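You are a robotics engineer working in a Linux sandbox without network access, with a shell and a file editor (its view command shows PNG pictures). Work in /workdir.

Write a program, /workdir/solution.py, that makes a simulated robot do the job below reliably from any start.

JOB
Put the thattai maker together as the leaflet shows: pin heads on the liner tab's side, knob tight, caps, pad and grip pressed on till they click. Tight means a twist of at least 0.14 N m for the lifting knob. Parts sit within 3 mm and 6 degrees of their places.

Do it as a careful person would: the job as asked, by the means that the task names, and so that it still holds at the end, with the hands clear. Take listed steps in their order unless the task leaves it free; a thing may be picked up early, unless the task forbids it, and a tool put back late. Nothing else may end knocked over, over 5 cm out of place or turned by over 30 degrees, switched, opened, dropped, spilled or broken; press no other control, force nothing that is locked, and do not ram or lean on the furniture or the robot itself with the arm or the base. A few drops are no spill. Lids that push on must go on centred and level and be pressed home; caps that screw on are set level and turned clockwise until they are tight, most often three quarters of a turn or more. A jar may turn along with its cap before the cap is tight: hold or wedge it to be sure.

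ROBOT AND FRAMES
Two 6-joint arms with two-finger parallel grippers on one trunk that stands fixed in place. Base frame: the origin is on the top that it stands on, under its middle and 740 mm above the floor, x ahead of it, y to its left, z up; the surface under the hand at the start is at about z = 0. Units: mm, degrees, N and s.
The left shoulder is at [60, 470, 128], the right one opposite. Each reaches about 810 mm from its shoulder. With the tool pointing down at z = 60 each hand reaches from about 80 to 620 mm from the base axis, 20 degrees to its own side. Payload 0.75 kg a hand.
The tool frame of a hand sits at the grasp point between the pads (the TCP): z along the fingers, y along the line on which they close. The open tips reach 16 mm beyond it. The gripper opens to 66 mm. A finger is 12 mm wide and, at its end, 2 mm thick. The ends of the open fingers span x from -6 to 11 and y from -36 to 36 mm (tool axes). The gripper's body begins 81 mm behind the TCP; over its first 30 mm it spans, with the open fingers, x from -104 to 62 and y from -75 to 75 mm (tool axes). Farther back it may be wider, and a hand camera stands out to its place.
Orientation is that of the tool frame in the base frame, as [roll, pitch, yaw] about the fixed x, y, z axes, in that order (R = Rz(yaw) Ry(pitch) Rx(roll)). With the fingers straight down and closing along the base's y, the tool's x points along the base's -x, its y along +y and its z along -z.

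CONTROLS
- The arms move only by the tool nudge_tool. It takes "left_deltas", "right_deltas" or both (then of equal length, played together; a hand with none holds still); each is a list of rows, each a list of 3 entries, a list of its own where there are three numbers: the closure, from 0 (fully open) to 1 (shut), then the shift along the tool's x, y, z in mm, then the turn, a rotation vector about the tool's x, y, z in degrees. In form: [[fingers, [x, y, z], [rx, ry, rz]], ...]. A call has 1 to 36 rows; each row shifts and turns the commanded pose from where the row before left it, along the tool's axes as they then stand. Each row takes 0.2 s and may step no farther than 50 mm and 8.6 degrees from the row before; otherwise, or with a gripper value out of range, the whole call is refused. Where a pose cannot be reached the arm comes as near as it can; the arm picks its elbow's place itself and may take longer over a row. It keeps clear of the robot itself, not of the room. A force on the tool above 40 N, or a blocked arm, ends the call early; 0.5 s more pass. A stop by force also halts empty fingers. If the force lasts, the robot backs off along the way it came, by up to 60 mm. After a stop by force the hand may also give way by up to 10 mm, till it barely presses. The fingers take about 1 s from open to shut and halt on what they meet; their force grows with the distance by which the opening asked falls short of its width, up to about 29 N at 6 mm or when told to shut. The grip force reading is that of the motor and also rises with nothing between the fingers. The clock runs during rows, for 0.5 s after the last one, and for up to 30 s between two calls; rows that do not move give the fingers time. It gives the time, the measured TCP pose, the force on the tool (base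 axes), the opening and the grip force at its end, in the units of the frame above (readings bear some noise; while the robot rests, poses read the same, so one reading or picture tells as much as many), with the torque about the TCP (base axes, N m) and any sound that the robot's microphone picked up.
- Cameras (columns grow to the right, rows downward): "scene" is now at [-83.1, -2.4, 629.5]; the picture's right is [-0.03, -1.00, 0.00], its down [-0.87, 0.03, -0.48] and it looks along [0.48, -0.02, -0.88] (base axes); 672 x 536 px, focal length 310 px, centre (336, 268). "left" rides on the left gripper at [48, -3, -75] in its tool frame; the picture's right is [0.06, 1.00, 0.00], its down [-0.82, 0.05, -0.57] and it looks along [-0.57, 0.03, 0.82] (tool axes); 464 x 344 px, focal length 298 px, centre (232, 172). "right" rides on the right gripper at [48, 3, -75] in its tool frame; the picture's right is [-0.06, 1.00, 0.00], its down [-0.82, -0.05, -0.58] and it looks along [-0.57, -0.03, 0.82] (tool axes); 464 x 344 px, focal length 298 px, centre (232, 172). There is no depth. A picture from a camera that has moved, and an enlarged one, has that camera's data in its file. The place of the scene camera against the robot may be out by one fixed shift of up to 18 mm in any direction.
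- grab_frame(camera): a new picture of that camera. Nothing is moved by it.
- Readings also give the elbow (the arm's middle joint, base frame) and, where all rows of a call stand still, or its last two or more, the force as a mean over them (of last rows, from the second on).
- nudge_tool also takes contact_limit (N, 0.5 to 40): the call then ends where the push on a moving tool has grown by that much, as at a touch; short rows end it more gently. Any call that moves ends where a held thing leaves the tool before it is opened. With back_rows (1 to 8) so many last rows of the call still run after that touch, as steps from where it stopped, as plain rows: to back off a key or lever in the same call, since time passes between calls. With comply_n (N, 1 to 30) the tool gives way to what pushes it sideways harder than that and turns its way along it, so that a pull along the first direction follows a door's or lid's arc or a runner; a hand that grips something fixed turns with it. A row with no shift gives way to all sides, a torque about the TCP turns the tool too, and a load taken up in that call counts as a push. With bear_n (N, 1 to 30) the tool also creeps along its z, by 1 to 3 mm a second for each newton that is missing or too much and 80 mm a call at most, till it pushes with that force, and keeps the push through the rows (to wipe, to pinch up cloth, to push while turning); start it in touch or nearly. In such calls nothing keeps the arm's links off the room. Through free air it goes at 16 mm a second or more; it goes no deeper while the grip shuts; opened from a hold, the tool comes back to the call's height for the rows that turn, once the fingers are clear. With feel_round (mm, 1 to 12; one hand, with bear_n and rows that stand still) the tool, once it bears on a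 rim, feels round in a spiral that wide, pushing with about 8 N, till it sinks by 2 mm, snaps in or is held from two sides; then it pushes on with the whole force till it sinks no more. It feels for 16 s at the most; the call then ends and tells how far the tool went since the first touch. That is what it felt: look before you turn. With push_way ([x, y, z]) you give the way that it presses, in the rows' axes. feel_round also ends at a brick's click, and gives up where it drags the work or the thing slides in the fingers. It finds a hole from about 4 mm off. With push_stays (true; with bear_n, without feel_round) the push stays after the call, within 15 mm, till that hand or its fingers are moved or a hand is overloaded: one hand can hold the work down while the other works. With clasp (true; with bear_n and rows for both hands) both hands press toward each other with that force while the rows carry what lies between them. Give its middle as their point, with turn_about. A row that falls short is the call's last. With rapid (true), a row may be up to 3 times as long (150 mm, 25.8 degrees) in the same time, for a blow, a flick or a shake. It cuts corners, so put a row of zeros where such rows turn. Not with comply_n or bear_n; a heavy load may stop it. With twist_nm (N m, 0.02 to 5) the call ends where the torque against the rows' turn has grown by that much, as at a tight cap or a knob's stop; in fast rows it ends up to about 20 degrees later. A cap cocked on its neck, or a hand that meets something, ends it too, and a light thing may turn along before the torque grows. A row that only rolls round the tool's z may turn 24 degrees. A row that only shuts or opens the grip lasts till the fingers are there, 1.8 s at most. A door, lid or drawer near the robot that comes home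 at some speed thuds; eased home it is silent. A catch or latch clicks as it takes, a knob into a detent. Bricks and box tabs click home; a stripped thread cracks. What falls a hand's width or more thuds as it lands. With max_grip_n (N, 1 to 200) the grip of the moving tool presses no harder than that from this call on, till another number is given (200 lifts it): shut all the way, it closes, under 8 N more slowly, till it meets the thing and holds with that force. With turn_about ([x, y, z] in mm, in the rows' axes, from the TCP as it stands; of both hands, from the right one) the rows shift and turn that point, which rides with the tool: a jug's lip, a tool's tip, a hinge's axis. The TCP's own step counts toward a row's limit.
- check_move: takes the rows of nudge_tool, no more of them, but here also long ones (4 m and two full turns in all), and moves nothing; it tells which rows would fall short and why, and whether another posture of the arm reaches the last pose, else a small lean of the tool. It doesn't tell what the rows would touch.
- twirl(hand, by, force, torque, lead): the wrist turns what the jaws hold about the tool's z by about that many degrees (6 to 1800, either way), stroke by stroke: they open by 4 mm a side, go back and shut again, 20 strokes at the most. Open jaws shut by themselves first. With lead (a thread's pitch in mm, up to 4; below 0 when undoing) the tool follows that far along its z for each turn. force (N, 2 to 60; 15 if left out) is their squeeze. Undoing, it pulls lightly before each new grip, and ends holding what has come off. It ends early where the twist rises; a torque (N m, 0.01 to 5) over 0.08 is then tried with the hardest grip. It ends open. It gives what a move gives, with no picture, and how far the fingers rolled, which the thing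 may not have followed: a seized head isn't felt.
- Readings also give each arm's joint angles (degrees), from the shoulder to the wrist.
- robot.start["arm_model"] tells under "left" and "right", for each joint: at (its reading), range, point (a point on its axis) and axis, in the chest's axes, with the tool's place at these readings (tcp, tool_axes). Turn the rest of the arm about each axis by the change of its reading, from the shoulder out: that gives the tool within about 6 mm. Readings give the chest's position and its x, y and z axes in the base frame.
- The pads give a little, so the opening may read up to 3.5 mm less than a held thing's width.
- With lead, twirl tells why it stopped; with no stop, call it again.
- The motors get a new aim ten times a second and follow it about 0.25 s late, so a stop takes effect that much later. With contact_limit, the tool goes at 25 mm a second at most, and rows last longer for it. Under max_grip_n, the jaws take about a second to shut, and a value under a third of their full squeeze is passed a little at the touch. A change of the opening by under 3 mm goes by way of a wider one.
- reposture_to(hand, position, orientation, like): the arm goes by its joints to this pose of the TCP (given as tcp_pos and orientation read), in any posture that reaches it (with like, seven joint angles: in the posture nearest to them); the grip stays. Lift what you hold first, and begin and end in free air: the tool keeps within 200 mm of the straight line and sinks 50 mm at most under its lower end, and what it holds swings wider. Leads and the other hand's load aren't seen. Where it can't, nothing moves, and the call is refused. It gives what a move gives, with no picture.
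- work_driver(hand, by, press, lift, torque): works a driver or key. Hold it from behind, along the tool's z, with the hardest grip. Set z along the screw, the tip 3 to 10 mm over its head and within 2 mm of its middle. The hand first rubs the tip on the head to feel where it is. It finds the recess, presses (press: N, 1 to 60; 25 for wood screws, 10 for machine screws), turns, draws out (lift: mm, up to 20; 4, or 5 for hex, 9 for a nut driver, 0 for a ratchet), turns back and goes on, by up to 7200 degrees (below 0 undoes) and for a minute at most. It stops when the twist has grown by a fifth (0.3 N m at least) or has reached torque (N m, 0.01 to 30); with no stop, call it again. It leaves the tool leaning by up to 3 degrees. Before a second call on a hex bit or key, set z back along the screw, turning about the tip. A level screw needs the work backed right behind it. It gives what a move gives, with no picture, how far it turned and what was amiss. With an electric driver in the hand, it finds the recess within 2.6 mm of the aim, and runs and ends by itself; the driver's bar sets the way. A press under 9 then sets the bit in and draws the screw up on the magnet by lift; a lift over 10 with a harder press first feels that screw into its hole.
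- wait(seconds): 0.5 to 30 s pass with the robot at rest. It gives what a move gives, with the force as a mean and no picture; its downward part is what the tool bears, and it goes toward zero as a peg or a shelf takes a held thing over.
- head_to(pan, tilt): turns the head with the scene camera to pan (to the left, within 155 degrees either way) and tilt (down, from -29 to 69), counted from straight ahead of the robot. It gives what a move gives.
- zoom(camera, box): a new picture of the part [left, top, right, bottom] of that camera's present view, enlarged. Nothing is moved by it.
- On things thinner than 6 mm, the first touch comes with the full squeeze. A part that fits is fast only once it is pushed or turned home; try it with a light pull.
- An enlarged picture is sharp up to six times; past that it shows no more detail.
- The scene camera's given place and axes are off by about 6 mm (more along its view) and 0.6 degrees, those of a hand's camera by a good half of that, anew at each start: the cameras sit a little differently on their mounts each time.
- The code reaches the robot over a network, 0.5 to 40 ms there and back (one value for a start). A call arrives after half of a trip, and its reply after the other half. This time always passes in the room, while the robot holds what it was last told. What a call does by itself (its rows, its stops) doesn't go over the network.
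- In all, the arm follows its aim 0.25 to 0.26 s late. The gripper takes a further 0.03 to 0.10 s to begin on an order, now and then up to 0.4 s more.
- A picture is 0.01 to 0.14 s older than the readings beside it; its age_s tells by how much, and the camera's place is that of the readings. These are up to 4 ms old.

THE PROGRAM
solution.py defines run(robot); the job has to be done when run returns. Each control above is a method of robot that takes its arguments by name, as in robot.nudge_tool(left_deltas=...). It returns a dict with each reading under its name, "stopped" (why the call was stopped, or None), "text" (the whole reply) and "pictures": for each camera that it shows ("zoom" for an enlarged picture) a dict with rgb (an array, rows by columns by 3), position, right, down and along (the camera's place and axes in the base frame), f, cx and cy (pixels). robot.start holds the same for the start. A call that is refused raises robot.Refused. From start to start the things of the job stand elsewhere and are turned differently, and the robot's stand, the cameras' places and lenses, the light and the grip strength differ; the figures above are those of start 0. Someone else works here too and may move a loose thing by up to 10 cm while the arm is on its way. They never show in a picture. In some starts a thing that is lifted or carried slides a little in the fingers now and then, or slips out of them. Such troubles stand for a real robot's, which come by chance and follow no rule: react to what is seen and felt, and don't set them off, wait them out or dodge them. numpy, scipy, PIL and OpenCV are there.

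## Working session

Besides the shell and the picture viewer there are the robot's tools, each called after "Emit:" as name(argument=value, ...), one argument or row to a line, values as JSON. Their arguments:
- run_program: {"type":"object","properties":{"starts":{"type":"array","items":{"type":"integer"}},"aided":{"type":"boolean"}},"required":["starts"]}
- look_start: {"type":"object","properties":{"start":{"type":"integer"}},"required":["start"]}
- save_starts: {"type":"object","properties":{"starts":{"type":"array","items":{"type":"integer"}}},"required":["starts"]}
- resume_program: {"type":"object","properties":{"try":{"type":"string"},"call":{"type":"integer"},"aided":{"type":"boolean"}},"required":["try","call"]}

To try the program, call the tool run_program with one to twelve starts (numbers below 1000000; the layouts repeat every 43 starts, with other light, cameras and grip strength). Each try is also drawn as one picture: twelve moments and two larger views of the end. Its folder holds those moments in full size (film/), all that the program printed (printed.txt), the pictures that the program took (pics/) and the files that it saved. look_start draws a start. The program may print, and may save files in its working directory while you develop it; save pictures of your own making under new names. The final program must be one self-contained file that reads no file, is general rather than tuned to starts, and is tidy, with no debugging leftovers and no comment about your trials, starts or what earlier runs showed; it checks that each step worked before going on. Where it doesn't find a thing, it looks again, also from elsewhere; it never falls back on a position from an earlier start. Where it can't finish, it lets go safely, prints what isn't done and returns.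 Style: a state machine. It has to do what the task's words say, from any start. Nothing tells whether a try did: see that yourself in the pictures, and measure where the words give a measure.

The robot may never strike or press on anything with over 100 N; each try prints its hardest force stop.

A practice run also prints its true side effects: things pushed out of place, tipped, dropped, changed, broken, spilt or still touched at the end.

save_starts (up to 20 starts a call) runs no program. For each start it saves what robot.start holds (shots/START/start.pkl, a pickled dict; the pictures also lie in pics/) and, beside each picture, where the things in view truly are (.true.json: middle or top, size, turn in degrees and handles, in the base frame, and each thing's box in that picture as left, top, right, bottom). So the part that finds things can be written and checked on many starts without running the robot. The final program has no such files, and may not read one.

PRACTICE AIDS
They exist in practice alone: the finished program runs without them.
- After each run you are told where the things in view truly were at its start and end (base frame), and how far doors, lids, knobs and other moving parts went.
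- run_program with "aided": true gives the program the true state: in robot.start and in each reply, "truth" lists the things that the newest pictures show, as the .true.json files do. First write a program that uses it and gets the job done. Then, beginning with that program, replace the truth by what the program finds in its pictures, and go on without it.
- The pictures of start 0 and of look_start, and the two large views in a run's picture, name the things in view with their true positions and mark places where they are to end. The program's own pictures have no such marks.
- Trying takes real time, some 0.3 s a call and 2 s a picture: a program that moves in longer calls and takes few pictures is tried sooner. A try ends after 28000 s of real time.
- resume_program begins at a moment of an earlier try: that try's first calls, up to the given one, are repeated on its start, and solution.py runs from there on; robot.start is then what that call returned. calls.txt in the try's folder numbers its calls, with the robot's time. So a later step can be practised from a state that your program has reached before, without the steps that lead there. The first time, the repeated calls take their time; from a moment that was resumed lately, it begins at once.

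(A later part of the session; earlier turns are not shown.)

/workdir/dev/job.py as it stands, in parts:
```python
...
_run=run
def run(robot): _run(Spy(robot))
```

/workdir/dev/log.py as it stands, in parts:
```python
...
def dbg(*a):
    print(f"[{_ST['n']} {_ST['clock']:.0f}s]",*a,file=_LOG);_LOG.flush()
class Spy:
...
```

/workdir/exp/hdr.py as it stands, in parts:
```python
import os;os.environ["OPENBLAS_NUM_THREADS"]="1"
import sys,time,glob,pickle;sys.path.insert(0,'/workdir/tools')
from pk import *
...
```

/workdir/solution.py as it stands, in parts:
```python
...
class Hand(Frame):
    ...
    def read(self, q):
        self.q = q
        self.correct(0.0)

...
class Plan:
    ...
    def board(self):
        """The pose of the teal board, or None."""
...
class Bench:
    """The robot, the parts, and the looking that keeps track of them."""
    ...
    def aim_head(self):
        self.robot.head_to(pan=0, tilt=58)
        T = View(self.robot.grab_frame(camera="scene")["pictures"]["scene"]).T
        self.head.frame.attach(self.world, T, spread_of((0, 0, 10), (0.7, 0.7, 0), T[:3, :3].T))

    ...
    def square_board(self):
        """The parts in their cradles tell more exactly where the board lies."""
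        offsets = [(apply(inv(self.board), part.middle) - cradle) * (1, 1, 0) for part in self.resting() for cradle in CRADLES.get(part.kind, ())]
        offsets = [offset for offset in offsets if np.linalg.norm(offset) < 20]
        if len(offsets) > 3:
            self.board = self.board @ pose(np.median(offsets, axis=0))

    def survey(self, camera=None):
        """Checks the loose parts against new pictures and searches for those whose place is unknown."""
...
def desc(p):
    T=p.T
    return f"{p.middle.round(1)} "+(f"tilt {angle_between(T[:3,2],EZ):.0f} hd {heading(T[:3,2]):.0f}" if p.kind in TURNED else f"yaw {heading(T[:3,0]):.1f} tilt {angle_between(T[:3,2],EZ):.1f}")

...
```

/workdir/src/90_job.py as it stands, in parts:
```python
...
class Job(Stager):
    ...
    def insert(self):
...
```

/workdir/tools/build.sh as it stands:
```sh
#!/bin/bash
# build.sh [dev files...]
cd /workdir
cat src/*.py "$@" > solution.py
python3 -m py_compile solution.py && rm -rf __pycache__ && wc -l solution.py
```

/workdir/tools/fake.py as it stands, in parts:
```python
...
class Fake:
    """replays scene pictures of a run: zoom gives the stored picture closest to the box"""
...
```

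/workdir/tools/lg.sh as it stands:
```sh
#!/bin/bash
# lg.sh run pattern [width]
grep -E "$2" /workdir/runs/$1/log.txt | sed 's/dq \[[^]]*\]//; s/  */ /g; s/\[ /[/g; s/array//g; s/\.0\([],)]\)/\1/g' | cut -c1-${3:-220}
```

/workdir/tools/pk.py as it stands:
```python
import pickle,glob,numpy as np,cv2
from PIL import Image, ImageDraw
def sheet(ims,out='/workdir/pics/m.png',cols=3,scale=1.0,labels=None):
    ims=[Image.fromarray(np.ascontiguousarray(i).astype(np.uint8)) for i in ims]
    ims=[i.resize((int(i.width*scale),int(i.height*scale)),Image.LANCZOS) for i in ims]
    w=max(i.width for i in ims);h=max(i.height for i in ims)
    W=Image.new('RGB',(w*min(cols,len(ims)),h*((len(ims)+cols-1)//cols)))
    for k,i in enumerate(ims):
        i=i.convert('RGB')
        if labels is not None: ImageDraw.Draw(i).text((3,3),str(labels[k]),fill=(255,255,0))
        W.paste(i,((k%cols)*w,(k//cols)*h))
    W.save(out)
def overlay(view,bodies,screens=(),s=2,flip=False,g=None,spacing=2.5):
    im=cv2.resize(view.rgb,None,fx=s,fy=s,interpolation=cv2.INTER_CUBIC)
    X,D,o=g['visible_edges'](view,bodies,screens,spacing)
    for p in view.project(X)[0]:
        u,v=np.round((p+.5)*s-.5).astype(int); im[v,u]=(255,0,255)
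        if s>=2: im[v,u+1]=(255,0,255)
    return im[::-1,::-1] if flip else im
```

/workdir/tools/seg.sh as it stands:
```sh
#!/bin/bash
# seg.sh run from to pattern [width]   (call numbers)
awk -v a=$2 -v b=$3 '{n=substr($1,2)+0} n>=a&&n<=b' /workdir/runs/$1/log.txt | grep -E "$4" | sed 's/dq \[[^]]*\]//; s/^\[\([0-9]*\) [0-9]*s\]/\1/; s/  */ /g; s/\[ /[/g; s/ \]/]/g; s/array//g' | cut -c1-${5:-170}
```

Emit:
run_program(
  starts=[27,16,1,2,7,29],
)

```text
start 27: the program crashed; ended at 32 s after 18 calls; force stops 0; side effects: none; picture: runs/022_start27/film.png
truly, at the start (base frame, mm): hinged base middle [310.0, -42.0, 47.0], turned -90.0 degrees; liner disc middle [370.0, -307.0, 24.0], turned -90.0 degrees; top plate middle [362.0, 214.0, 23.0], turned -90.0 degrees; lever arm middle [240.0, -282.0, 32.0], turned 180.0 degrees; hinge pin middle [170.0, -232.0, 32.0], turned 89.0 degrees; hinge pin middle [170.0, -342.0, 32.0], turned 89.0 degrees; pressure pad middle [364.0, 90.0, 19.0], turned -112.0 degrees; lifting knob middle [83.0, 228.0, 14.0], turned -90.0 degrees; hand grip middle [172.0, 195.0, 34.0], turned -90.0 degrees; pin cap middle [217.0, 78.0, 32.0], turned -90.0 degrees; pin cap middle [162.0, 78.0, 32.0], turned -90.0 degrees; teal parts board middle [291.0, -41.0, 16.0], turned -90.0 degrees; thattai maker leaflet middle [603.0, 65.0, 133.0], turned -85.0 degrees
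truly, at the end (base frame, mm): hinged base middle [310.0, -42.0, 47.0], turned -90.0 degrees; liner disc middle [370.0, -307.0, 24.0], turned -90.0 degrees; top plate middle [362.0, 214.0, 23.0], turned -90.0 degrees; lever arm middle [240.0, -282.0, 32.0], turned 180.0 degrees; hinge pin middle [170.0, -232.0, 32.0], turned 89.0 degrees; hinge pin middle [170.0, -342.0, 32.0], turned 89.0 degrees; pressure pad middle [364.0, 90.0, 19.0], turned -112.0 degrees; lifting knob middle [83.0, 228.0, 14.0], turned -90.0 degrees; hand grip middle [172.0, 195.0, 34.0], turned -90.0 degrees; pin cap middle [217.0, 78.0, 32.0], turned -90.0 degrees; pin cap middle [162.0, 78.0, 32.0], turned -90.0 degrees; checked cloth middle [599.0, -399.0, 16.0], its own corners [[633.0, -364.0, 1.0], [575.0, -300.0, 3.0], [542.0, -469.0, 7.0], [697.0, -483.0, 1.0]], 29% lying open
Traceback (most recent call last):
  File "solution.py", line 2067, in run
    def run(robot): _run(Spy(robot))
                    ~~~~^^^^^^^^^^^^
  File "solution.py", line 1981, in run
    Job(robot).run()
    ~~~~~~~~~~~~~~^^
  File "solution.py", line 1607, in run
    state = getattr(self, state)()
  File "solution.py", line 2045, in g
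    try: return f(self)
                ~^^^^^^
  File "solution.py", line 1723, in take_stock
    self.survey()
    ~~~~~~~~~~~^^
  File "solution.py", line 2039, in g
    t=time.process_time();r=f(self,*a,**k);after(self,r,a,time.process_time()-t);return r
                            ~^^^^^^^^^^^^^
  File "solution.py", line 1109, in survey
    if part.parent is None and any(self.recognise(part, camera, plan, spot) for spot in plan.spots(part.kind, 4)):
                               ~~~^^^^^^^^^^^^^^^^^^^^^^^^^^^^^^^^^^^^^^^^^^^^^^^^^^^^^^^^^^^^^^^^^^^^^^^^^^^^^^^
  File "solution.py", line 1109, in <genexpr>
    if part.parent is None and any(self.recognise(part, camera, plan, spot) for spot in plan.spots(part.kind, 4)):
                                   ~~~~~~~~~~~~~~^^^^^^^^^^^^^^^^^^^^^^^^^^
  File "solution.py", line 1070, in recognise
    self.observe(camera, view, [part], part)
    ~~~~~~~~~~~~^^^^^^^^^^^^^^^^^^^^^^^^^^^^
  File "solution.py", line 2016, in observe
    with open('views.pkl','ab') as f: pickle.dump(dict(n=_ST['n'],cam=camera.name,T=view.T,f=view.f,c=view.centre,name=name,score=fit.score,bodies=[(p.kind,p.T) for p in self.parts.values() if p.known],hands=[(a.T,a.width) for a in self.arms],vn=view.n),f)
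                                                                                                                                                                                                                                                      ^^^^^^
AttributeError: 'View' object has no attribute 'n'

start 16: the program crashed; ended at 23 s after 17 calls; force stops 0; side effects: none; picture: runs/022_start16/film.png
truly, at the start (base frame, mm): hinged base middle [398.0, 38.0, 47.0], turned 92.0 degrees; liner disc middle [412.0, -323.0, 24.0], turned -82.0 degrees; top plate middle [418.0, 317.0, 23.0], turned 24.0 degrees; lever arm middle [276.0, -218.0, 32.0], turned 177.0 degrees; hinge pin middle [209.0, -164.0, 32.0], turned 87.0 degrees; hinge pin middle [202.0, -274.0, 32.0], turned 87.0 degrees; pressure pad middle [173.0, 318.0, 7.0], turned 47.0 degrees; lifting knob middle [244.0, 192.0, 26.0], turned -53.0 degrees; hand grip middle [233.0, 262.0, 34.0], turned -93.0 degrees; pin cap middle [271.0, 143.0, 32.0], turned -93.0 degrees; pin cap middle [216.0, 146.0, 32.0], turned -93.0 degrees; checked cloth middle [649.0, -349.0, 16.0], its own corners [[683.0, -314.0, 1.0], [625.0, -250.0, 3.0], [592.0, -419.0, 7.0], [747.0, -433.0, 1.0]], 29% lying open; teal parts board middle [339.0, 20.0, 16.0], turned -93.0 degrees
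truly, at the end (base frame, mm): hinged base middle [398.0, 38.0, 47.0], turned 92.0 degrees; liner disc middle [412.0, -323.0, 24.0], turned -82.0 degrees; top plate middle [418.0, 317.0, 23.0], turned 24.0 degrees; lever arm middle [276.0, -218.0, 32.0], turned 177.0 degrees; hinge pin middle [209.0, -164.0, 32.0], turned 87.0 degrees; hinge pin middle [202.0, -274.0, 32.0], turned 87.0 degrees; pressure pad middle [173.0, 318.0, 7.0], turned 47.0 degrees; lifting knob middle [244.0, 192.0, 26.0], turned -53.0 degrees; hand grip middle [233.0, 262.0, 34.0], turned -93.0 degrees; pin cap middle [271.0, 143.0, 32.0], turned -93.0 degrees; pin cap middle [216.0, 146.0, 32.0], turned -93.0 degrees; checked cloth middle [649.0, -349.0, 16.0], its own corners [[683.0, -314.0, 1.0], [625.0, -250.0, 3.0], [592.0, -419.0, 7.0], [747.0, -433.0, 1.0]], 29% lying open
Traceback (most recent call last):
  File "solution.py", line 2067, in run
    def run(robot): _run(Spy(robot))
                    ~~~~^^^^^^^^^^^^
  File "solution.py", line 1981, in run
    Job(robot).run()
    ~~~~~~~~~~~~~~^^
  File "solution.py", line 1607, in run
    state = getattr(self, state)()
  File "solution.py", line 2045, in g
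    try: return f(self)
                ~^^^^^^
  File "solution.py", line 1723, in take_stock
    self.survey()
    ~~~~~~~~~~~^^
  File "solution.py", line 2039, in g
    t=time.process_time();r=f(self,*a,**k);after(self,r,a,time.process_time()-t);return r
                            ~^^^^^^^^^^^^^
  File "solution.py", line 1109, in survey
    if part.parent is None and any(self.recognise(part, camera, plan, spot) for spot in plan.spots(part.kind, 4)):
                               ~~~^^^^^^^^^^^^^^^^^^^^^^^^^^^^^^^^^^^^^^^^^^^^^^^^^^^^^^^^^^^^^^^^^^^^^^^^^^^^^^^
  File "solution.py", line 1109, in <genexpr>
    if part.parent is None and any(self.recognise(part, camera, plan, spot) for spot in plan.spots(part.kind, 4)):
                                   ~~~~~~~~~~~~~~^^^^^^^^^^^^^^^^^^^^^^^^^^
  File "solution.py", line 1070, in recognise
    self.observe(camera, view, [part], part)
    ~~~~~~~~~~~~^^^^^^^^^^^^^^^^^^^^^^^^^^^^
  File "solution.py", line 2016, in observe
    with open('views.pkl','ab') as f: pickle.dump(dict(n=_ST['n'],cam=camera.name,T=view.T,f=view.f,c=view.centre,name=name,score=fit.score,bodies=[(p.kind,p.T) for p in self.parts.values() if p.known],hands=[(a.T,a.width) for a in self.arms],vn=view.n),f)
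                                                                                                                                                                                                                                                      ^^^^^^
AttributeError: 'View' object has no attribute 'n'

start 1: the program crashed; ended at 23 s after 17 calls; force stops 0; side effects: none; picture: runs/022_start1/film.png
truly, at the start (base frame, mm): hinged base middle [300.0, -1.0, 47.0], turned 69.0 degrees; liner disc middle [441.0, -249.0, 24.0], turned -89.0 degrees; top plate middle [425.0, 272.0, 23.0], turned -89.0 degrees; lever arm middle [310.0, -226.0, 32.0], turned -179.0 degrees; hinge pin middle [240.0, -177.0, 32.0], turned 90.0 degrees; hinge pin middle [241.0, -287.0, 32.0], turned 90.0 degrees; pressure pad middle [179.0, 343.0, 12.0], turned 51.0 degrees; lifting knob middle [508.0, 96.0, 26.0], turned -59.0 degrees; hand grip middle [235.0, 250.0, 34.0], turned -90.0 degrees; pin cap middle [282.0, 134.0, 32.0], turned -89.0 degrees; pin cap middle [227.0, 133.0, 32.0], turned -89.0 degrees; checked cloth middle [649.0, -399.0, 16.0], its own corners [[683.0, -364.0, 1.0], [625.0, -300.0, 3.0], [592.0, -469.0, 7.0], [747.0, -483.0, 1.0]], 29% lying open; teal parts board middle [358.0, 16.0, 16.0], turned -89.0 degrees
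truly, at the end (base frame, mm): hinged base middle [300.0, -1.0, 47.0], turned 69.0 degrees; liner disc middle [441.0, -249.0, 24.0], turned -89.0 degrees; top plate middle [425.0, 272.0, 23.0], turned -89.0 degrees; lever arm middle [310.0, -226.0, 32.0], turned -179.0 degrees; hinge pin middle [240.0, -177.0, 32.0], turned 90.0 degrees; hinge pin middle [241.0, -287.0, 32.0], turned 90.0 degrees; pressure pad middle [179.0, 343.0, 12.0], turned 51.0 degrees; lifting knob middle [508.0, 96.0, 26.0], turned -59.0 degrees; hand grip middle [235.0, 250.0, 34.0], turned -90.0 degrees; pin cap middle [282.0, 134.0, 32.0], turned -89.0 degrees; pin cap middle [227.0, 133.0, 32.0], turned -89.0 degrees; checked cloth middle [649.0, -399.0, 16.0], its own corners [[683.0, -364.0, 1.0], [625.0, -300.0, 3.0], [592.0, -469.0, 7.0], [747.0, -483.0, 1.0]], 29% lying open
Traceback (most recent call last):
  File "solution.py", line 2067, in run
    def run(robot): _run(Spy(robot))
                    ~~~~^^^^^^^^^^^^
  File "solution.py", line 1981, in run
    Job(robot).run()
    ~~~~~~~~~~~~~~^^
  File "solution.py", line 1607, in run
    state = getattr(self, state)()
  File "solution.py", line 2045, in g
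    try: return f(self)
                ~^^^^^^
  File "solution.py", line 1723, in take_stock
    self.survey()
    ~~~~~~~~~~~^^
  File "solution.py", line 2039, in g
    t=time.process_time();r=f(self,*a,**k);after(self,r,a,time.process_time()-t);return r
                            ~^^^^^^^^^^^^^
  File "solution.py", line 1109, in survey
    if part.parent is None and any(self.recognise(part, camera, plan, spot) for spot in plan.spots(part.kind, 4)):
                               ~~~^^^^^^^^^^^^^^^^^^^^^^^^^^^^^^^^^^^^^^^^^^^^^^^^^^^^^^^^^^^^^^^^^^^^^^^^^^^^^^^
  File "solution.py", line 1109, in <genexpr>
    if part.parent is None and any(self.recognise(part, camera, plan, spot) for spot in plan.spots(part.kind, 4)):
                                   ~~~~~~~~~~~~~~^^^^^^^^^^^^^^^^^^^^^^^^^^
  File "solution.py", line 1070, in recognise
    self.observe(camera, view, [part], part)
    ~~~~~~~~~~~~^^^^^^^^^^^^^^^^^^^^^^^^^^^^
  File "solution.py", line 2016, in observe
    with open('views.pkl','ab') as f: pickle.dump(dict(n=_ST['n'],cam=camera.name,T=view.T,f=view.f,c=view.centre,name=name,score=fit.score,bodies=[(p.kind,p.T) for p in self.parts.values() if p.known],hands=[(a.T,a.width) for a in self.arms],vn=view.n),f)
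                                                                                                                                                                                                                                                      ^^^^^^
AttributeError: 'View' object has no attribute 'n'

start 2: the program crashed; ended at 32 s after 18 calls; force stops 0; side effects: none; picture: runs/022_start2/film.png
truly, at the start (base frame, mm): hinged base middle [324.0, -24.0, 47.0], turned -90.0 degrees; liner disc middle [371.0, -328.0, 24.0], turned -89.0 degrees; top plate middle [309.0, 209.0, 23.0], turned -175.0 degrees; lever arm middle [257.0, -266.0, 32.0], turned -180.0 degrees; hinge pin middle [186.0, -216.0, 32.0], turned 90.0 degrees; hinge pin middle [187.0, -326.0, 32.0], turned 90.0 degrees; pressure pad middle [91.0, 323.0, 7.0], turned -109.0 degrees; lifting knob middle [225.0, 407.0, 14.0], turned -11.0 degrees; hand grip middle [183.0, 211.0, 34.0], turned -90.0 degrees; pin cap middle [229.0, 94.0, 32.0], turned -90.0 degrees; pin cap middle [174.0, 94.0, 32.0], turned -90.0 degrees; teal parts board middle [305.0, -24.0, 16.0], turned -90.0 degrees; thattai maker leaflet middle [614.0, -18.0, 133.0], turned -88.0 degrees
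truly, at the end (base frame, mm): hinged base middle [324.0, -24.0, 47.0], turned -90.0 degrees; liner disc middle [371.0, -328.0, 24.0], turned -89.0 degrees; top plate middle [309.0, 209.0, 23.0], turned -175.0 degrees; lever arm middle [257.0, -266.0, 32.0], turned -180.0 degrees; hinge pin middle [186.0, -216.0, 32.0], turned 90.0 degrees; hinge pin middle [187.0, -326.0, 32.0], turned 90.0 degrees; pressure pad middle [91.0, 323.0, 7.0], turned -109.0 degrees; lifting knob middle [225.0, 407.0, 14.0], turned -11.0 degrees; hand grip middle [183.0, 211.0, 34.0], turned -90.0 degrees; pin cap middle [229.0, 94.0, 32.0], turned -90.0 degrees; pin cap middle [174.0, 94.0, 32.0], turned -90.0 degrees; checked cloth middle [599.0, -399.0, 16.0], its own corners [[633.0, -364.0, 1.0], [575.0, -300.0, 3.0], [542.0, -469.0, 7.0], [697.0, -483.0, 1.0]], 29% lying open
Traceback (most recent call last):
  File "solution.py", line 2067, in run
    def run(robot): _run(Spy(robot))
                    ~~~~^^^^^^^^^^^^
  File "solution.py", line 1981, in run
    Job(robot).run()
    ~~~~~~~~~~~~~~^^
  File "solution.py", line 1607, in run
    state = getattr(self, state)()
  File "solution.py", line 2045, in g
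    try: return f(self)
                ~^^^^^^
  File "solution.py", line 1723, in take_stock
    self.survey()
    ~~~~~~~~~~~^^
  File "solution.py", line 2039, in g
    t=time.process_time();r=f(self,*a,**k);after(self,r,a,time.process_time()-t);return r
                            ~^^^^^^^^^^^^^
  File "solution.py", line 1109, in survey
    if part.parent is None and any(self.recognise(part, camera, plan, spot) for spot in plan.spots(part.kind, 4)):
                               ~~~^^^^^^^^^^^^^^^^^^^^^^^^^^^^^^^^^^^^^^^^^^^^^^^^^^^^^^^^^^^^^^^^^^^^^^^^^^^^^^^
  File "solution.py", line 1109, in <genexpr>
    if part.parent is None and any(self.recognise(part, camera, plan, spot) for spot in plan.spots(part.kind, 4)):
                                   ~~~~~~~~~~~~~~^^^^^^^^^^^^^^^^^^^^^^^^^^
  File "solution.py", line 1070, in recognise
    self.observe(camera, view, [part], part)
    ~~~~~~~~~~~~^^^^^^^^^^^^^^^^^^^^^^^^^^^^
  File "solution.py", line 2016, in observe
    with open('views.pkl','ab') as f: pickle.dump(dict(n=_ST['n'],cam=camera.name,T=view.T,f=view.f,c=view.centre,name=name,score=fit.score,bodies=[(p.kind,p.T) for p in self.parts.values() if p.known],hands=[(a.T,a.width) for a in self.arms],vn=view.n),f)
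                                                                                                                                                                                                                                                      ^^^^^^
AttributeError: 'View' object has no attribute 'n'

start 7: the program crashed; ended at 38 s after 21 calls; force stops 0; side effects: none; picture: runs/022_start7/film.png
truly, at the start (base frame, mm): hinged base middle [324.0, -20.0, 47.0], turned -90.0 degrees; liner disc middle [357.0, -274.0, 24.0], turned -84.0 degrees; top plate middle [387.0, 192.0, 23.0], turned -6.0 degrees; lever arm middle [255.0, -261.0, 32.0], turned 180.0 degrees; hinge pin middle [185.0, -211.0, 32.0], turned 90.0 degrees; hinge pin middle [185.0, -321.0, 32.0], turned 90.0 degrees; pressure pad middle [129.0, 331.0, 11.0], turned -81.0 degrees; lifting knob middle [85.0, 254.0, 14.0], turned 77.0 degrees; hand grip middle [185.0, 216.0, 34.0], turned -90.0 degrees; pin cap middle [230.0, 99.0, 32.0], turned -90.0 degrees; pin cap middle [175.0, 99.0, 32.0], turned -90.0 degrees; teal parts board middle [305.0, -20.0, 16.0], turned -90.0 degrees; thattai maker leaflet middle [624.0, -57.0, 133.0], turned -91.0 degrees
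truly, at the end (base frame, mm): hinged base middle [324.0, -20.0, 47.0], turned -90.0 degrees; liner disc middle [357.0, -274.0, 24.0], turned -84.0 degrees; top plate middle [387.0, 192.0, 23.0], turned -6.0 degrees; lever arm middle [255.0, -261.0, 32.0], turned 180.0 degrees; hinge pin middle [185.0, -211.0, 32.0], turned 90.0 degrees; hinge pin middle [185.0, -321.0, 32.0], turned 90.0 degrees; pressure pad middle [129.0, 331.0, 11.0], turned -81.0 degrees; lifting knob middle [85.0, 254.0, 14.0], turned 77.0 degrees; hand grip middle [185.0, 216.0, 34.0], turned -90.0 degrees; pin cap middle [230.0, 99.0, 32.0], turned -90.0 degrees; pin cap middle [175.0, 99.0, 32.0], turned -90.0 degrees; checked cloth middle [599.0, -399.0, 16.0], its own corners [[633.0, -364.0, 1.0], [575.0, -300.0, 3.0], [542.0, -469.0, 7.0], [697.0, -483.0, 1.0]], 29% lying open
Traceback (most recent call last):
  File "solution.py", line 2067, in run
    def run(robot): _run(Spy(robot))
                    ~~~~^^^^^^^^^^^^
  File "solution.py", line 1981, in run
    Job(robot).run()
    ~~~~~~~~~~~~~~^^
  File "solution.py", line 1607, in run
    state = getattr(self, state)()
  File "solution.py", line 2045, in g
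    try: return f(self)
                ~^^^^^^
  File "solution.py", line 1723, in take_stock
    self.survey()
    ~~~~~~~~~~~^^
  File "solution.py", line 2039, in g
    t=time.process_time();r=f(self,*a,**k);after(self,r,a,time.process_time()-t);return r
                            ~^^^^^^^^^^^^^
  File "solution.py", line 1109, in survey
    if part.parent is None and any(self.recognise(part, camera, plan, spot) for spot in plan.spots(part.kind, 4)):
                               ~~~^^^^^^^^^^^^^^^^^^^^^^^^^^^^^^^^^^^^^^^^^^^^^^^^^^^^^^^^^^^^^^^^^^^^^^^^^^^^^^^
  File "solution.py", line 1109, in <genexpr>
    if part.parent is None and any(self.recognise(part, camera, plan, spot) for spot in plan.spots(part.kind, 4)):
                                   ~~~~~~~~~~~~~~^^^^^^^^^^^^^^^^^^^^^^^^^^
  File "solution.py", line 1070, in recognise
    self.observe(camera, view, [part], part)
    ~~~~~~~~~~~~^^^^^^^^^^^^^^^^^^^^^^^^^^^^
  File "solution.py", line 2016, in observe
    with open('views.pkl','ab') as f: pickle.dump(dict(n=_ST['n'],cam=camera.name,T=view.T,f=view.f,c=view.centre,name=name,score=fit.score,bodies=[(p.kind,p.T) for p in self.parts.values() if p.known],hands=[(a.T,a.width) for a in self.arms],vn=view.n),f)
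                                                                                                                                                                                                                                                      ^^^^^^
AttributeError: 'View' object has no attribute 'n'

start 29: the program crashed; ended at 39 s after 21 calls; force stops 0; side effects: none; picture: runs/022_start29/film.png
truly, at the start (base frame, mm): hinged base middle [336.0, 9.0, 47.0], turned -90.0 degrees; liner disc middle [381.0, -296.0, 24.0], turned 172.0 degrees; top plate middle [387.0, 265.0, 23.0], turned -90.0 degrees; lever arm middle [265.0, -231.0, 32.0], turned 180.0 degrees; hinge pin middle [196.0, -181.0, 32.0], turned 89.0 degrees; hinge pin middle [195.0, -291.0, 32.0], turned 89.0 degrees; pressure pad middle [82.0, 270.0, 7.0], turned 0.0 degrees; lifting knob middle [132.0, 366.0, 14.0], turned 42.0 degrees; hand grip middle [198.0, 246.0, 34.0], turned -90.0 degrees; pin cap middle [242.0, 129.0, 32.0], turned -90.0 degrees; pin cap middle [187.0, 129.0, 32.0], turned -90.0 degrees; teal parts board middle [317.0, 10.0, 16.0], turned -90.0 degrees; thattai maker leaflet middle [619.0, 38.0, 133.0], turned -91.0 degrees
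truly, at the end (base frame, mm): hinged base middle [336.0, 9.0, 47.0], turned -90.0 degrees; liner disc middle [381.0, -296.0, 24.0], turned 172.0 degrees; top plate middle [387.0, 265.0, 23.0], turned -90.0 degrees; lever arm middle [265.0, -231.0, 32.0], turned 180.0 degrees; hinge pin middle [196.0, -181.0, 32.0], turned 89.0 degrees; hinge pin middle [195.0, -291.0, 32.0], turned 89.0 degrees; pressure pad middle [82.0, 270.0, 7.0], turned 0.0 degrees; lifting knob middle [132.0, 366.0, 14.0], turned 42.0 degrees; hand grip middle [198.0, 246.0, 34.0], turned -90.0 degrees; pin cap middle [242.0, 129.0, 32.0], turned -90.0 degrees; pin cap middle [187.0, 129.0, 32.0], turned -90.0 degrees; checked cloth middle [599.0, -349.0, 16.0], its own corners [[633.0, -314.0, 1.0], [575.0, -250.0, 3.0], [542.0, -419.0, 7.0], [697.0, -433.0, 1.0]], 29% lying open
Traceback (most recent call last):
  File "solution.py", line 2067, in run
    def run(robot): _run(Spy(robot))
                    ~~~~^^^^^^^^^^^^
  File "solution.py", line 1981, in run
    Job(robot).run()
    ~~~~~~~~~~~~~~^^
  File "solution.py", line 1607, in run
    state = getattr(self, state)()
  File "solution.py", line 2045, in g
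    try: return f(self)
                ~^^^^^^
  File "solution.py", line 1723, in take_stock
    self.survey()
    ~~~~~~~~~~~^^
  File "solution.py", line 2039, in g
    t=time.process_time();r=f(self,*a,**k);after(self,r,a,time.process_time()-t);return r
                            ~^^^^^^^^^^^^^
  File "solution.py", line 1109, in survey
    if part.parent is None and any(self.recognise(part, camera, plan, spot) for spot in plan.spots(part.kind, 4)):
                               ~~~^^^^^^^^^^^^^^^^^^^^^^^^^^^^^^^^^^^^^^^^^^^^^^^^^^^^^^^^^^^^^^^^^^^^^^^^^^^^^^^
  File "solution.py", line 1109, in <genexpr>
    if part.parent is None and any(self.recognise(part, camera, plan, spot) for spot in plan.spots(part.kind, 4)):
                                   ~~~~~~~~~~~~~~^^^^^^^^^^^^^^^^^^^^^^^^^^
  File "solution.py", line 1070, in recognise
    self.observe(camera, view, [part], part)
    ~~~~~~~~~~~~^^^^^^^^^^^^^^^^^^^^^^^^^^^^
  File "solution.py", line 2016, in observe
    with open('views.pkl','ab') as f: pickle.dump(dict(n=_ST['n'],cam=camera.name,T=view.T,f=view.f,c=view.centre,name=name,score=fit.score,bodies=[(p.kind,p.T) for p in self.parts.values() if p.known],hands=[(a.T,a.width) for a in self.arms],vn=view.n),f)
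                                                                                                                                                                                                                                                      ^^^^^^
AttributeError: 'View' object has no attribute 'n'
```

```bash
cd /workdir; for s in 27 16 1 2 7 29; do echo "-- $s"; tools/lg.sh 022_start$s 'SETBACK' 140; done
```

```text
-- 27
-- 16
-- 1
-- 2
-- 7
-- 29
```

```bash
cd /workdir && sed -i "s/vn=view.n)/vn=getattr(view,'n',_ST['n']))/" dev/log.py && python3 - <<'EOF'
import sys; sys.path.insert(0,'/workdir/tools'); from ed import *
sub('/workdir/dev/job.py','def run(robot): _run(Spy(robot))','''def run(robot):
    try: _run(Spy(robot))
    except Exception as e:
        dbg('SETBACK CRASH',repr(e),' '.join(f'{x.name}:{x.lineno}' for x in traceback.extract_tb(e.__traceback__)[2:] if x.name!='g'));print('CRASH',repr(e))''')
EOF
tools/build.sh dev/log.py dev/job.py; cat tools/fake.py | head -40; cat exp/hdr.py
```

```text
2070 solution.py
import json
class Fake:
    """replays scene pictures of a run: zoom gives the stored picture closest to the box"""
    Refused=Exception
    def __init__(s,d,lo=1,hi=10**6):
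        s.P=[]
        def load(f):
            j=json.load(open(f));j['rgb']=np.array(Image.open(f[:-4]+'png').convert('RGB'));j['n']=int(f.split('/')[-1].split('_')[0]);return j
        s.start=pickle.load(open('/workdir/shots/22/start.pkl','rb'))
        for c in('scene','left','right'): s.start['pictures'][c]=load(f'{d}/pics/000_{c}.json')
        for side,m in(('right',1),('left',-1)):
            s.start[side+'_tcp_pos']=[330,-15-435*m,250];s.start[side+'_orientation']=Rotation.from_matrix(hand_axes(20*m)).as_euler('xyz',degrees=True)
        for f in sorted(glob.glob(d+'/pics/*.json')):
            if 'true' in f: continue
            n=int(f.split('/')[-1].split('_')[0])
            if lo<=n<=hi and json.load(open(f))['position'][2]>550: s.P.append(load(f))
        s.f=s.start['pictures']['scene']['f']
    def head_to(s,**k): pass
    def grab_frame(s,camera): return dict(pictures=dict(scene=s.P[0]))
    def zoom(s,camera,box):
        def b(p): k=s.f/p['f'];return np.array([336-p['cx']*k,268-p['cy']*k,336+(672-p['cx'])*k,268+(536-p['cy'])*k])
        p=min(s.P,key=lambda p:np.abs(b(p)-box).sum());s.last=p['n']
        return dict(pictures=dict(zoom=p))
import os;os.environ["OPENBLAS_NUM_THREADS"]="1"
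import sys,time,glob,pickle;sys.path.insert(0,'/workdir/tools')
from pk import *
for f in sorted(glob.glob('/workdir/src/[1-8]*.py')): exec(compile(open(f).read(),f,'exec'))
np.set_printoptions(precision=2,suppress=True,linewidth=200)
import pk
def ov(*a,**k): return pk.overlay(*a,g=globals(),**k)
def mount0(s):
    m=1 if s=='right' else -1
    return pose((48,3*m,-75),Rotation.from_matrix(np.array([[-.06*m,-.816,-.575],[.998,-.049*m,-.034*m],[0,-.576,.817]])).as_matrix())
def axes_z(z):
    z=unit(z);x=unit(np.cross(z,EZ)) if abs(z[2])<.99 else unit(np.cross(EY,z));return np.column_stack([x,np.cross(z,x),z])
KIND={'hinged base':'base','liner disc':'liner','top plate':'plate','lever arm':'lever','hinge pin':'pin','pin cap':'cap','lifting knob':'knob','pressure pad':'pad','hand grip':'grip','teal parts board':'board'}
def mid(k): p=SHAPES[k].points;return (p.min(0)+p.max(0))/2
def tpose(t):
    k=KIND[t['name']];R=rot(EZ*t['yaw'])
    if k in('pin','cap','grip'): R=axes_z(-EY if k=='pin' else EY)
    if k in('knob','pad'): R=axes_z(EZ if t['tilt']<90 else -EZ)
    return pose(vec(*t['centre'])-R@mid(k),R)
def picmap(d):
    calls=[int(l.split()[0]) for l in open(d+'/calls.txt') if l.split()[3] in('zoom','grab_frame')]
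    fs=sorted([f for f in glob.glob(d+'/pics/*.png') if not f.split('/')[-1].startswith('000_')],key=lambda f:int(f.split('/')[-1].split('_')[0]))
    if len(calls)!=len(fs): print('picmap',len(calls),len(fs))
    return dict(zip(calls,fs))
def loadviews(d):
    V={}
    with open(d+'/views.pkl','rb') as f:
        while True:
            try: e=pickle.load(f);V[e['vn']]=e
            except EOFError: break
    return V
def mkview(e,fn): return View(dict(rgb=np.array(Image.open(fn).convert('RGB')),f=e['f'],cx=e['c'][0]+.5,cy=e['c'][1]+.5,right=EX,down=EY,along=EZ),e['T'])
```

```bash
cd /workdir && cat > exp/sv.py <<'EOF'
exec(open('/workdir/exp/hdr.py').read())
os.makedirs('/tmp/sv',exist_ok=True);os.chdir('/tmp/sv')
exec(compile(open('/workdir/solution.py').read(),'solution.py','exec'));exec(open('/workdir/tools/fake.py').read())
for d in sys.argv[1:]:
    b=Bench(Fake('/workdir/runs/'+d,1,22));b.aim_head();b.survey();B=b.board.copy();b.square_board()
    print(d,[n for n,p in b.parts.items() if not p.known],B[:2,3],b.board[:2,3],desc(b.base),desc(b.parts['knob']))
os.system("grep knob log.txt | grep obs | cut -c1-40")
EOF
python3 exp/sv.py 022_start27 022_start16 022_start29
```

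```text
[0 0s]    obs scene knob 0.83 n60 [-0.82
[0 0s]    obs scene knob 0.79 n59 [-1.05
[0 0s]    obs scene knob 0.79 n29 [ 0.09
022_start27 [] [307.76 -31.72] [298.07 -35.71] [317.8 -35.8  49. ] yaw -90.4 tilt 0.0 [ 90.5 234.   14. ] tilt 0 hd -101
022_start16 [] [332.68  14.17] [327.66  17.43] [387.5  35.1  49. ] yaw 90.9 tilt 0.0 [234.8 191.3  26. ] tilt 0 hd -165
022_start29 ['plate', 'pad'] [326.22   5.03] [323.22   2.  ] [343.1   1.9  49. ] yaw -90.7 tilt 0.0 [140.7 360.4  13.8] tilt 91 hd -46
```

```bash
cd /workdir && grep -c "obs scene" runs/022_start29/log.txt; grep -E "obs scene (plate|pad)" runs/022_start29/log.txt | cut -c1-50
```

```text
10
[20 17s]    obs scene pad 0.86 n129 [-0.93 -1.44  
```

Emit:
run_program(
  starts=[27,16,1,2,7,29],
)

```text
start 27: the program ran to its end; ended at 1343 s after 716 calls; force stops 0; side effects: none; picture: runs/023_start27/film.png
truly, at the start (base frame, mm): hinged base middle [310.0, -42.0, 47.0], turned -90.0 degrees; liner disc middle [370.0, -307.0, 24.0], turned -90.0 degrees; top plate middle [362.0, 214.0, 23.0], turned -90.0 degrees; lever arm middle [240.0, -282.0, 32.0], turned 180.0 degrees; hinge pin middle [170.0, -232.0, 32.0], turned 89.0 degrees; hinge pin middle [170.0, -342.0, 32.0], turned 89.0 degrees; pressure pad middle [364.0, 90.0, 19.0], turned -112.0 degrees; lifting knob middle [83.0, 228.0, 14.0], turned -90.0 degrees; hand grip middle [172.0, 195.0, 34.0], turned -90.0 degrees; pin cap middle [217.0, 78.0, 32.0], turned -90.0 degrees; pin cap middle [162.0, 78.0, 32.0], turned -90.0 degrees; teal parts board middle [291.0, -41.0, 16.0], turned -90.0 degrees; thattai maker leaflet middle [603.0, 65.0, 133.0], turned -85.0 degrees
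truly, at the end (base frame, mm): hinged base middle [309.0, -39.0, 47.0], turned -90.0 degrees; liner disc middle [311.0, -54.0, 44.0], turned -89.0 degrees; top plate middle [324.0, -23.0, 45.0], turned -91.0 degrees; lever arm middle [299.0, -35.0, 69.0], turned -87.0 degrees; hinge pin middle [400.0, -40.0, 43.0], turned -70.0 degrees; hinge pin middle [218.0, -41.0, 69.0], turned -153.0 degrees; pressure pad middle [295.0, -38.0, 55.0], turned 45.0 degrees; lifting knob middle [311.0, 50.0, 55.0], turned 86.0 degrees; hand grip middle [371.0, -32.0, 69.0], turned 91.0 degrees; pin cap middle [218.0, -9.0, 69.0], turned -1.0 degrees; pin cap middle [400.0, -8.0, 43.0], turned -179.0 degrees; checked cloth middle [599.0, -399.0, 16.0], its own corners [[633.0, -364.0, 1.0], [575.0, -300.0, 3.0], [542.0, -469.0, 7.0], [697.0, -483.0, 1.0]], 29% lying open
knob: the knob does not go in
The thattai maker is put together.

start 16: the program ran to its end; ended at 1446 s after 766 calls; force stops 0; side effects: none; picture: runs/023_start16/film.png
truly, at the start (base frame, mm): hinged base middle [398.0, 38.0, 47.0], turned 92.0 degrees; liner disc middle [412.0, -323.0, 24.0], turned -82.0 degrees; top plate middle [418.0, 317.0, 23.0], turned 24.0 degrees; lever arm middle [276.0, -218.0, 32.0], turned 177.0 degrees; hinge pin middle [209.0, -164.0, 32.0], turned 87.0 degrees; hinge pin middle [202.0, -274.0, 32.0], turned 87.0 degrees; pressure pad middle [173.0, 318.0, 7.0], turned 47.0 degrees; lifting knob middle [244.0, 192.0, 26.0], turned -53.0 degrees; hand grip middle [233.0, 262.0, 34.0], turned -93.0 degrees; pin cap middle [271.0, 143.0, 32.0], turned -93.0 degrees; pin cap middle [216.0, 146.0, 32.0], turned -93.0 degrees; checked cloth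 middle [649.0, -349.0, 16.0], its own corners [[683.0, -314.0, 1.0], [625.0, -250.0, 3.0], [592.0, -419.0, 7.0], [747.0, -433.0, 1.0]], 29% lying open; teal parts board middle [339.0, 20.0, 16.0], turned -93.0 degrees
truly, at the end (base frame, mm): hinged base middle [277.0, 2.0, 47.0], turned -85.0 degrees; liner disc middle [280.0, -14.0, 44.0], turned -85.0 degrees; top plate middle [291.0, 19.0, 45.0], turned -87.0 degrees; lever arm middle [267.0, -1.0, 69.0], turned -87.0 degrees; hinge pin middle [187.0, -8.0, 69.0], turned -175.0 degrees; hinge pin middle [368.0, 7.0, 43.0], turned -94.0 degrees; pressure pad middle [263.0, 2.0, 55.0], turned 92.0 degrees; lifting knob middle [272.0, 91.0, 55.0], turned -16.0 degrees; hand grip middle [339.0, 3.0, 69.0], turned 92.0 degrees; pin cap middle [184.0, 24.0, 69.0], turned -1.0 degrees; pin cap middle [366.0, 39.0, 43.0], turned 5.0 degrees; checked cloth middle [649.0, -349.0, 16.0], its own corners [[683.0, -314.0, 1.0], [625.0, -250.0, 3.0], [592.0, -419.0, 7.0], [747.0, -433.0, 1.0]], 29% lying open
lever: the lever is not home
lever: the lever is not home
The thattai maker is put together.

start 1: the program ran to its end; ended at 1497 s after 784 calls; force stops 0; side effects: none; picture: runs/023_start1/film.png
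truly, at the start (base frame, mm): hinged base middle [300.0, -1.0, 47.0], turned 69.0 degrees; liner disc middle [441.0, -249.0, 24.0], turned -89.0 degrees; top plate middle [425.0, 272.0, 23.0], turned -89.0 degrees; lever arm middle [310.0, -226.0, 32.0], turned -179.0 degrees; hinge pin middle [240.0, -177.0, 32.0], turned 90.0 degrees; hinge pin middle [241.0, -287.0, 32.0], turned 90.0 degrees; pressure pad middle [179.0, 343.0, 12.0], turned 51.0 degrees; lifting knob middle [508.0, 96.0, 26.0], turned -59.0 degrees; hand grip middle [235.0, 250.0, 34.0], turned -90.0 degrees; pin cap middle [282.0, 134.0, 32.0], turned -89.0 degrees; pin cap middle [227.0, 133.0, 32.0], turned -89.0 degrees; checked cloth middle [649.0, -399.0, 16.0], its own corners [[683.0, -364.0, 1.0], [625.0, -300.0, 3.0], [592.0, -469.0, 7.0], [747.0, -483.0, 1.0]], 29% lying open; teal parts board middle [358.0, 16.0, 16.0], turned -89.0 degrees
truly, at the end (base frame, mm): hinged base middle [291.0, 3.0, 47.0], turned -86.0 degrees; liner disc middle [293.0, -12.0, 44.0], turned -85.0 degrees; top plate middle [305.0, 21.0, 45.0], turned -86.0 degrees; lever arm middle [281.0, 1.0, 69.0], turned -87.0 degrees; hinge pin middle [200.0, -6.0, 69.0], turned -175.0 degrees; hinge pin middle [381.0, 8.0, 43.0], turned -67.0 degrees; pressure pad middle [276.0, 4.0, 55.0], turned -168.0 degrees; lifting knob middle [285.0, 92.0, 55.0], turned 160.0 degrees; hand grip middle [353.0, 5.0, 69.0], turned 92.0 degrees; pin cap middle [198.0, 26.0, 69.0], turned 4.0 degrees; pin cap middle [379.0, 40.0, 43.0], turned -175.0 degrees; checked cloth middle [649.0, -399.0, 16.0], its own corners [[683.0, -364.0, 1.0], [625.0, -300.0, 3.0], [592.0, -469.0, 7.0], [747.0, -483.0, 1.0]], 29% lying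 open
lever: the lever is not home
The thattai maker is put together.

start 2: the program ran to its end; ended at 1356 s after 726 calls; force stops 0; side effects: none; picture: runs/023_start2/film.png
truly, at the start (base frame, mm): hinged base middle [324.0, -24.0, 47.0], turned -90.0 degrees; liner disc middle [371.0, -328.0, 24.0], turned -89.0 degrees; top plate middle [309.0, 209.0, 23.0], turned -175.0 degrees; lever arm middle [257.0, -266.0, 32.0], turned -180.0 degrees; hinge pin middle [186.0, -216.0, 32.0], turned 90.0 degrees; hinge pin middle [187.0, -326.0, 32.0], turned 90.0 degrees; pressure pad middle [91.0, 323.0, 7.0], turned -109.0 degrees; lifting knob middle [225.0, 407.0, 14.0], turned -11.0 degrees; hand grip middle [183.0, 211.0, 34.0], turned -90.0 degrees; pin cap middle [229.0, 94.0, 32.0], turned -90.0 degrees; pin cap middle [174.0, 94.0, 32.0], turned -90.0 degrees; teal parts board middle [305.0, -24.0, 16.0], turned -90.0 degrees; thattai maker leaflet middle [614.0, -18.0, 133.0], turned -88.0 degrees
truly, at the end (base frame, mm): hinged base middle [322.0, -21.0, 47.0], turned -89.0 degrees; liner disc middle [324.0, -37.0, 44.0], turned -88.0 degrees; top plate middle [338.0, -4.0, 45.0], turned -90.0 degrees; lever arm middle [312.0, -21.0, 69.0], turned -88.0 degrees; hinge pin middle [231.0, -25.0, 69.0], turned -5.0 degrees; hinge pin middle [413.0, -21.0, 43.0], turned -89.0 degrees; pressure pad middle [308.0, -19.0, 55.0], turned 52.0 degrees; lifting knob middle [324.0, 69.0, 55.0], turned -44.0 degrees; hand grip middle [384.0, -19.0, 69.0], turned 91.0 degrees; pin cap middle [230.0, 7.0, 69.0], turned -2.0 degrees; pin cap middle [413.0, 11.0, 43.0], turned -180.0 degrees; checked cloth middle [599.0, -399.0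, 16.0], its own corners [[633.0, -364.0, 1.0], [575.0, -300.0, 3.0], [542.0, -469.0, 7.0], [697.0, -483.0, 1.0]], 29% lying open
The thattai maker is put together.

start 7: the program ran to its end; ended at 1109 s after 501 calls; force stops 0; side effects: none; picture: runs/023_start7/film.png
truly, at the start (base frame, mm): hinged base middle [324.0, -20.0, 47.0], turned -90.0 degrees; liner disc middle [357.0, -274.0, 24.0], turned -84.0 degrees; top plate middle [387.0, 192.0, 23.0], turned -6.0 degrees; lever arm middle [255.0, -261.0, 32.0], turned 180.0 degrees; hinge pin middle [185.0, -211.0, 32.0], turned 90.0 degrees; hinge pin middle [185.0, -321.0, 32.0], turned 90.0 degrees; pressure pad middle [129.0, 331.0, 11.0], turned -81.0 degrees; lifting knob middle [85.0, 254.0, 14.0], turned 77.0 degrees; hand grip middle [185.0, 216.0, 34.0], turned -90.0 degrees; pin cap middle [230.0, 99.0, 32.0], turned -90.0 degrees; pin cap middle [175.0, 99.0, 32.0], turned -90.0 degrees; teal parts board middle [305.0, -20.0, 16.0], turned -90.0 degrees; thattai maker leaflet middle [624.0, -57.0, 133.0], turned -91.0 degrees
truly, at the end (base frame, mm): hinged base middle [293.0, -5.0, 47.0], turned -89.0 degrees; liner disc middle [294.0, -21.0, 44.0], turned -88.0 degrees; top plate middle [308.0, 12.0, 45.0], turned -90.0 degrees; lever arm middle [255.0, -261.0, 32.0], turned 180.0 degrees; hinge pin middle [185.0, -211.0, 32.0], turned 174.0 degrees; hinge pin middle [384.0, -5.0, 43.0], turned 0.0 degrees; pressure pad middle [129.0, 331.0, 11.0], turned -81.0 degrees; lifting knob middle [293.0, 84.0, 55.0], turned 120.0 degrees; hand grip middle [185.0, 216.0, 34.0], turned -94.0 degrees; pin cap middle [230.0, 99.0, 32.0], turned -105.0 degrees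; pin cap middle [383.0, 27.0, 43.0], turned -179.0 degrees; checked cloth middle [599.0, -399.0, 16.0], its own corners [[633.0, -364.0, 1.0], [575.0, -300.0, 3.0], [542.0, -469.0, 7.0], [697.0, -483.0, 1.0]], 29% lying open
pad: the left arm was stopped on its way
pad: the left arm was stopped
pad: the left arm was stopped
pad: the left arm was stopped
pad: the left arm was stopped
pad: the left arm was stopped
pad: the left arm was stopped on its way
pad: the left arm was stopped
Not done: pad, lever, high pin, high cap, grip

start 29: the program ran to its end; ended at 365 s after 159 calls; force stops 3, the hardest at 41 N; side effects: none; picture: runs/023_start29/film.png
truly, at the start (base frame, mm): hinged base middle [336.0, 9.0, 47.0], turned -90.0 degrees; liner disc middle [381.0, -296.0, 24.0], turned 172.0 degrees; top plate middle [387.0, 265.0, 23.0], turned -90.0 degrees; lever arm middle [265.0, -231.0, 32.0], turned 180.0 degrees; hinge pin middle [196.0, -181.0, 32.0], turned 89.0 degrees; hinge pin middle [195.0, -291.0, 32.0], turned 89.0 degrees; pressure pad middle [82.0, 270.0, 7.0], turned 0.0 degrees; lifting knob middle [132.0, 366.0, 14.0], turned 42.0 degrees; hand grip middle [198.0, 246.0, 34.0], turned -90.0 degrees; pin cap middle [242.0, 129.0, 32.0], turned -90.0 degrees; pin cap middle [187.0, 129.0, 32.0], turned -90.0 degrees; teal parts board middle [317.0, 10.0, 16.0], turned -90.0 degrees; thattai maker leaflet middle [619.0, 38.0, 133.0], turned -91.0 degrees
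truly, at the end (base frame, mm): hinged base middle [290.0, 16.0, 47.0], turned -88.0 degrees; liner disc middle [381.0, -296.0, 24.0], turned 172.0 degrees; top plate middle [383.0, 261.0, 23.0], turned -100.0 degrees; lever arm middle [265.0, -231.0, 32.0], turned 180.0 degrees; hinge pin middle [196.0, -181.0, 32.0], turned 23.0 degrees; hinge pin middle [195.0, -291.0, 32.0], turned 48.0 degrees; pressure pad middle [82.0, 270.0, 7.0], turned 0.0 degrees; lifting knob middle [132.0, 366.0, 14.0], turned 42.0 degrees; hand grip middle [198.0, 246.0, 34.0], turned -31.0 degrees; pin cap middle [242.0, 129.0, 32.0], turned -65.0 degrees; pin cap middle [187.0, 129.0, 32.0], turned -65.0 degrees; checked cloth middle [599.0, -349.0, 16.0], its own corners [[633.0, -314.0, 1.0], [575.0, -250.0, 3.0], [542.0, -419.0, 7.0], [697.0, -433.0, 1.0]], 29% lying open
liner: the left hand does not hold the liner
liner: the left arm was stopped
liner: the left arm was stopped
liner: the left hand does not hold the liner
liner: no hand can take the liner as it lies
liner: no hand can take the liner as it lies
liner: no hand can take the liner as it lies
Not done: liner, plate, low pin, low cap, knob, pad, lever, high pin, high cap, grip
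```

```bash
cd /workdir; for s in 27 16 1 2 7 29; do echo "-- $s"; tools/lg.sh 023_start$s 'SETBACK' 140; done
```

```text
-- 27
[262 500s] SETBACK knob insert the knob does not go in @ 
-- 16
[509 987s] SETBACK lever verify the lever is not home @ 
[536 1048s] SETBACK lever verify the lever is not home @ 
-- 1
[550 1088s] SETBACK lever verify the lever is not home @ 
-- 2
-- 7
[433 879s] SETBACK pad regrasp the left arm was stopped on its way @ relay pick pinch travel
[442 908s] SETBACK pad regrasp the left arm was stopped @ relay pick pinch settle
[452 938s] SETBACK pad regrasp the left arm was stopped @ relay pick pinch settle
[462 970s] SETBACK pad regrasp the left arm was stopped @ relay pick pinch settle
[472 1003s] SETBACK pad regrasp the left arm was stopped @ relay pick pinch settle
[482 1035s] SETBACK pad regrasp the left arm was stopped @ relay pick pinch settle
[488 1065s] SETBACK pad regrasp the left arm was stopped on its way @ relay pick pinch travel
[497 1096s] SETBACK pad regrasp the left arm was stopped @ relay pick pinch settle
-- 29
[75 173s] SETBACK liner fetch the left hand does not hold the liner @ pick check_hold
[98 223s] SETBACK liner fetch the left arm was stopped @ pick pinch settle
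[113 261s] SETBACK liner regrasp the left arm was stopped @ relay pick pinch settle
[132 304s] SETBACK liner regrasp the left hand does not hold the liner @ relay pick check_hold
[145 320s] SETBACK liner regrasp no hand can take the liner as it lies @ 
[151 320s] SETBACK liner regrasp no hand can take the liner as it lies @ 
[157 320s] SETBACK liner regrasp no hand can take the liner as it lies @ 
```

```bash
cd /workdir; ls runs/023_start2/film | tail -4; tools/seg.sh 023_start7 425 443 '>>|STOP|LAYOUT' 330; tools/seg.sh 023_start29 1 24 'obs|SURV' 60 | head -12
```

```text
08_835s.png
09_1038s.png
10_1218s.png
11_1356s.png
431 LAYOUT 43 8 0.88 1s
433 >> nudge_tool stopped= None left hand out of reach, approached as far as the arm can: row 15 (row 15: the arm would meet the robot's body; short by 3.0 mm and 2.0 degrees)
433 mv l 38 [113.4 327.9 66.3] err [-1.09 -7.32 3.36] w 65.3 STOP
437 LAYOUT 42 8 1.25 1s
442 >> nudge_tool stopped= None left hand out of reach, approached as far as the arm can: row 2 (row 2: the arm would meet the robot's body; short by 6.0 mm and 1.0 degrees)
442 mv l 4 [126.3 331.8 68.9] err [7.71 -2.71 25.05] w 35.6 STOP
8 obs scene base 0.82 n788 [-0.88 -0.01 1.19 0.04 -0.23 0.] 
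9 obs scene liner 0.72 n511 [-3.02 -1.7 3.9 0.12 0.05 0.03] 
14 obs scene lever 0.80 n478 [0.63 -0.7 -1.38 0.01 -0.06 0.6
15 obs scene grip 0.89 n175 [-0.32 -0.28 0.68 0.02 0. 0.02] 
16 obs scene pin 0.85 n151 [0.7 -0.46 -1.48 0.01 -0.01 0.14]
17 obs scene pin 0.81 n156 [0.15 -0.13 -0.27 -0.01 0. 0.1] a
18 obs scene cap 0.79 n87 [-1.38 -0.63 3.03 0.01 0.01 -0.14]
19 obs scene cap 0.77 n83 [-1.35 -0.52 2.45 -0.03 0. -0.07] 
20 obs scene pad 0.88 n130 [-0.99 -1.57 3.71 0.03 0.05 -0.06
21 obs scene knob 0.73 n78 [0.46 0.71 -1.23 -0.07 -0.15 -0.0
21 SURVEY missing ['plate'] base [343.1 2. 49.] yaw -90.7 ti
24 obs left all 0.70 n566 [-7.72 -1.13 1.68 -1.34 -1.86 -0.5
```

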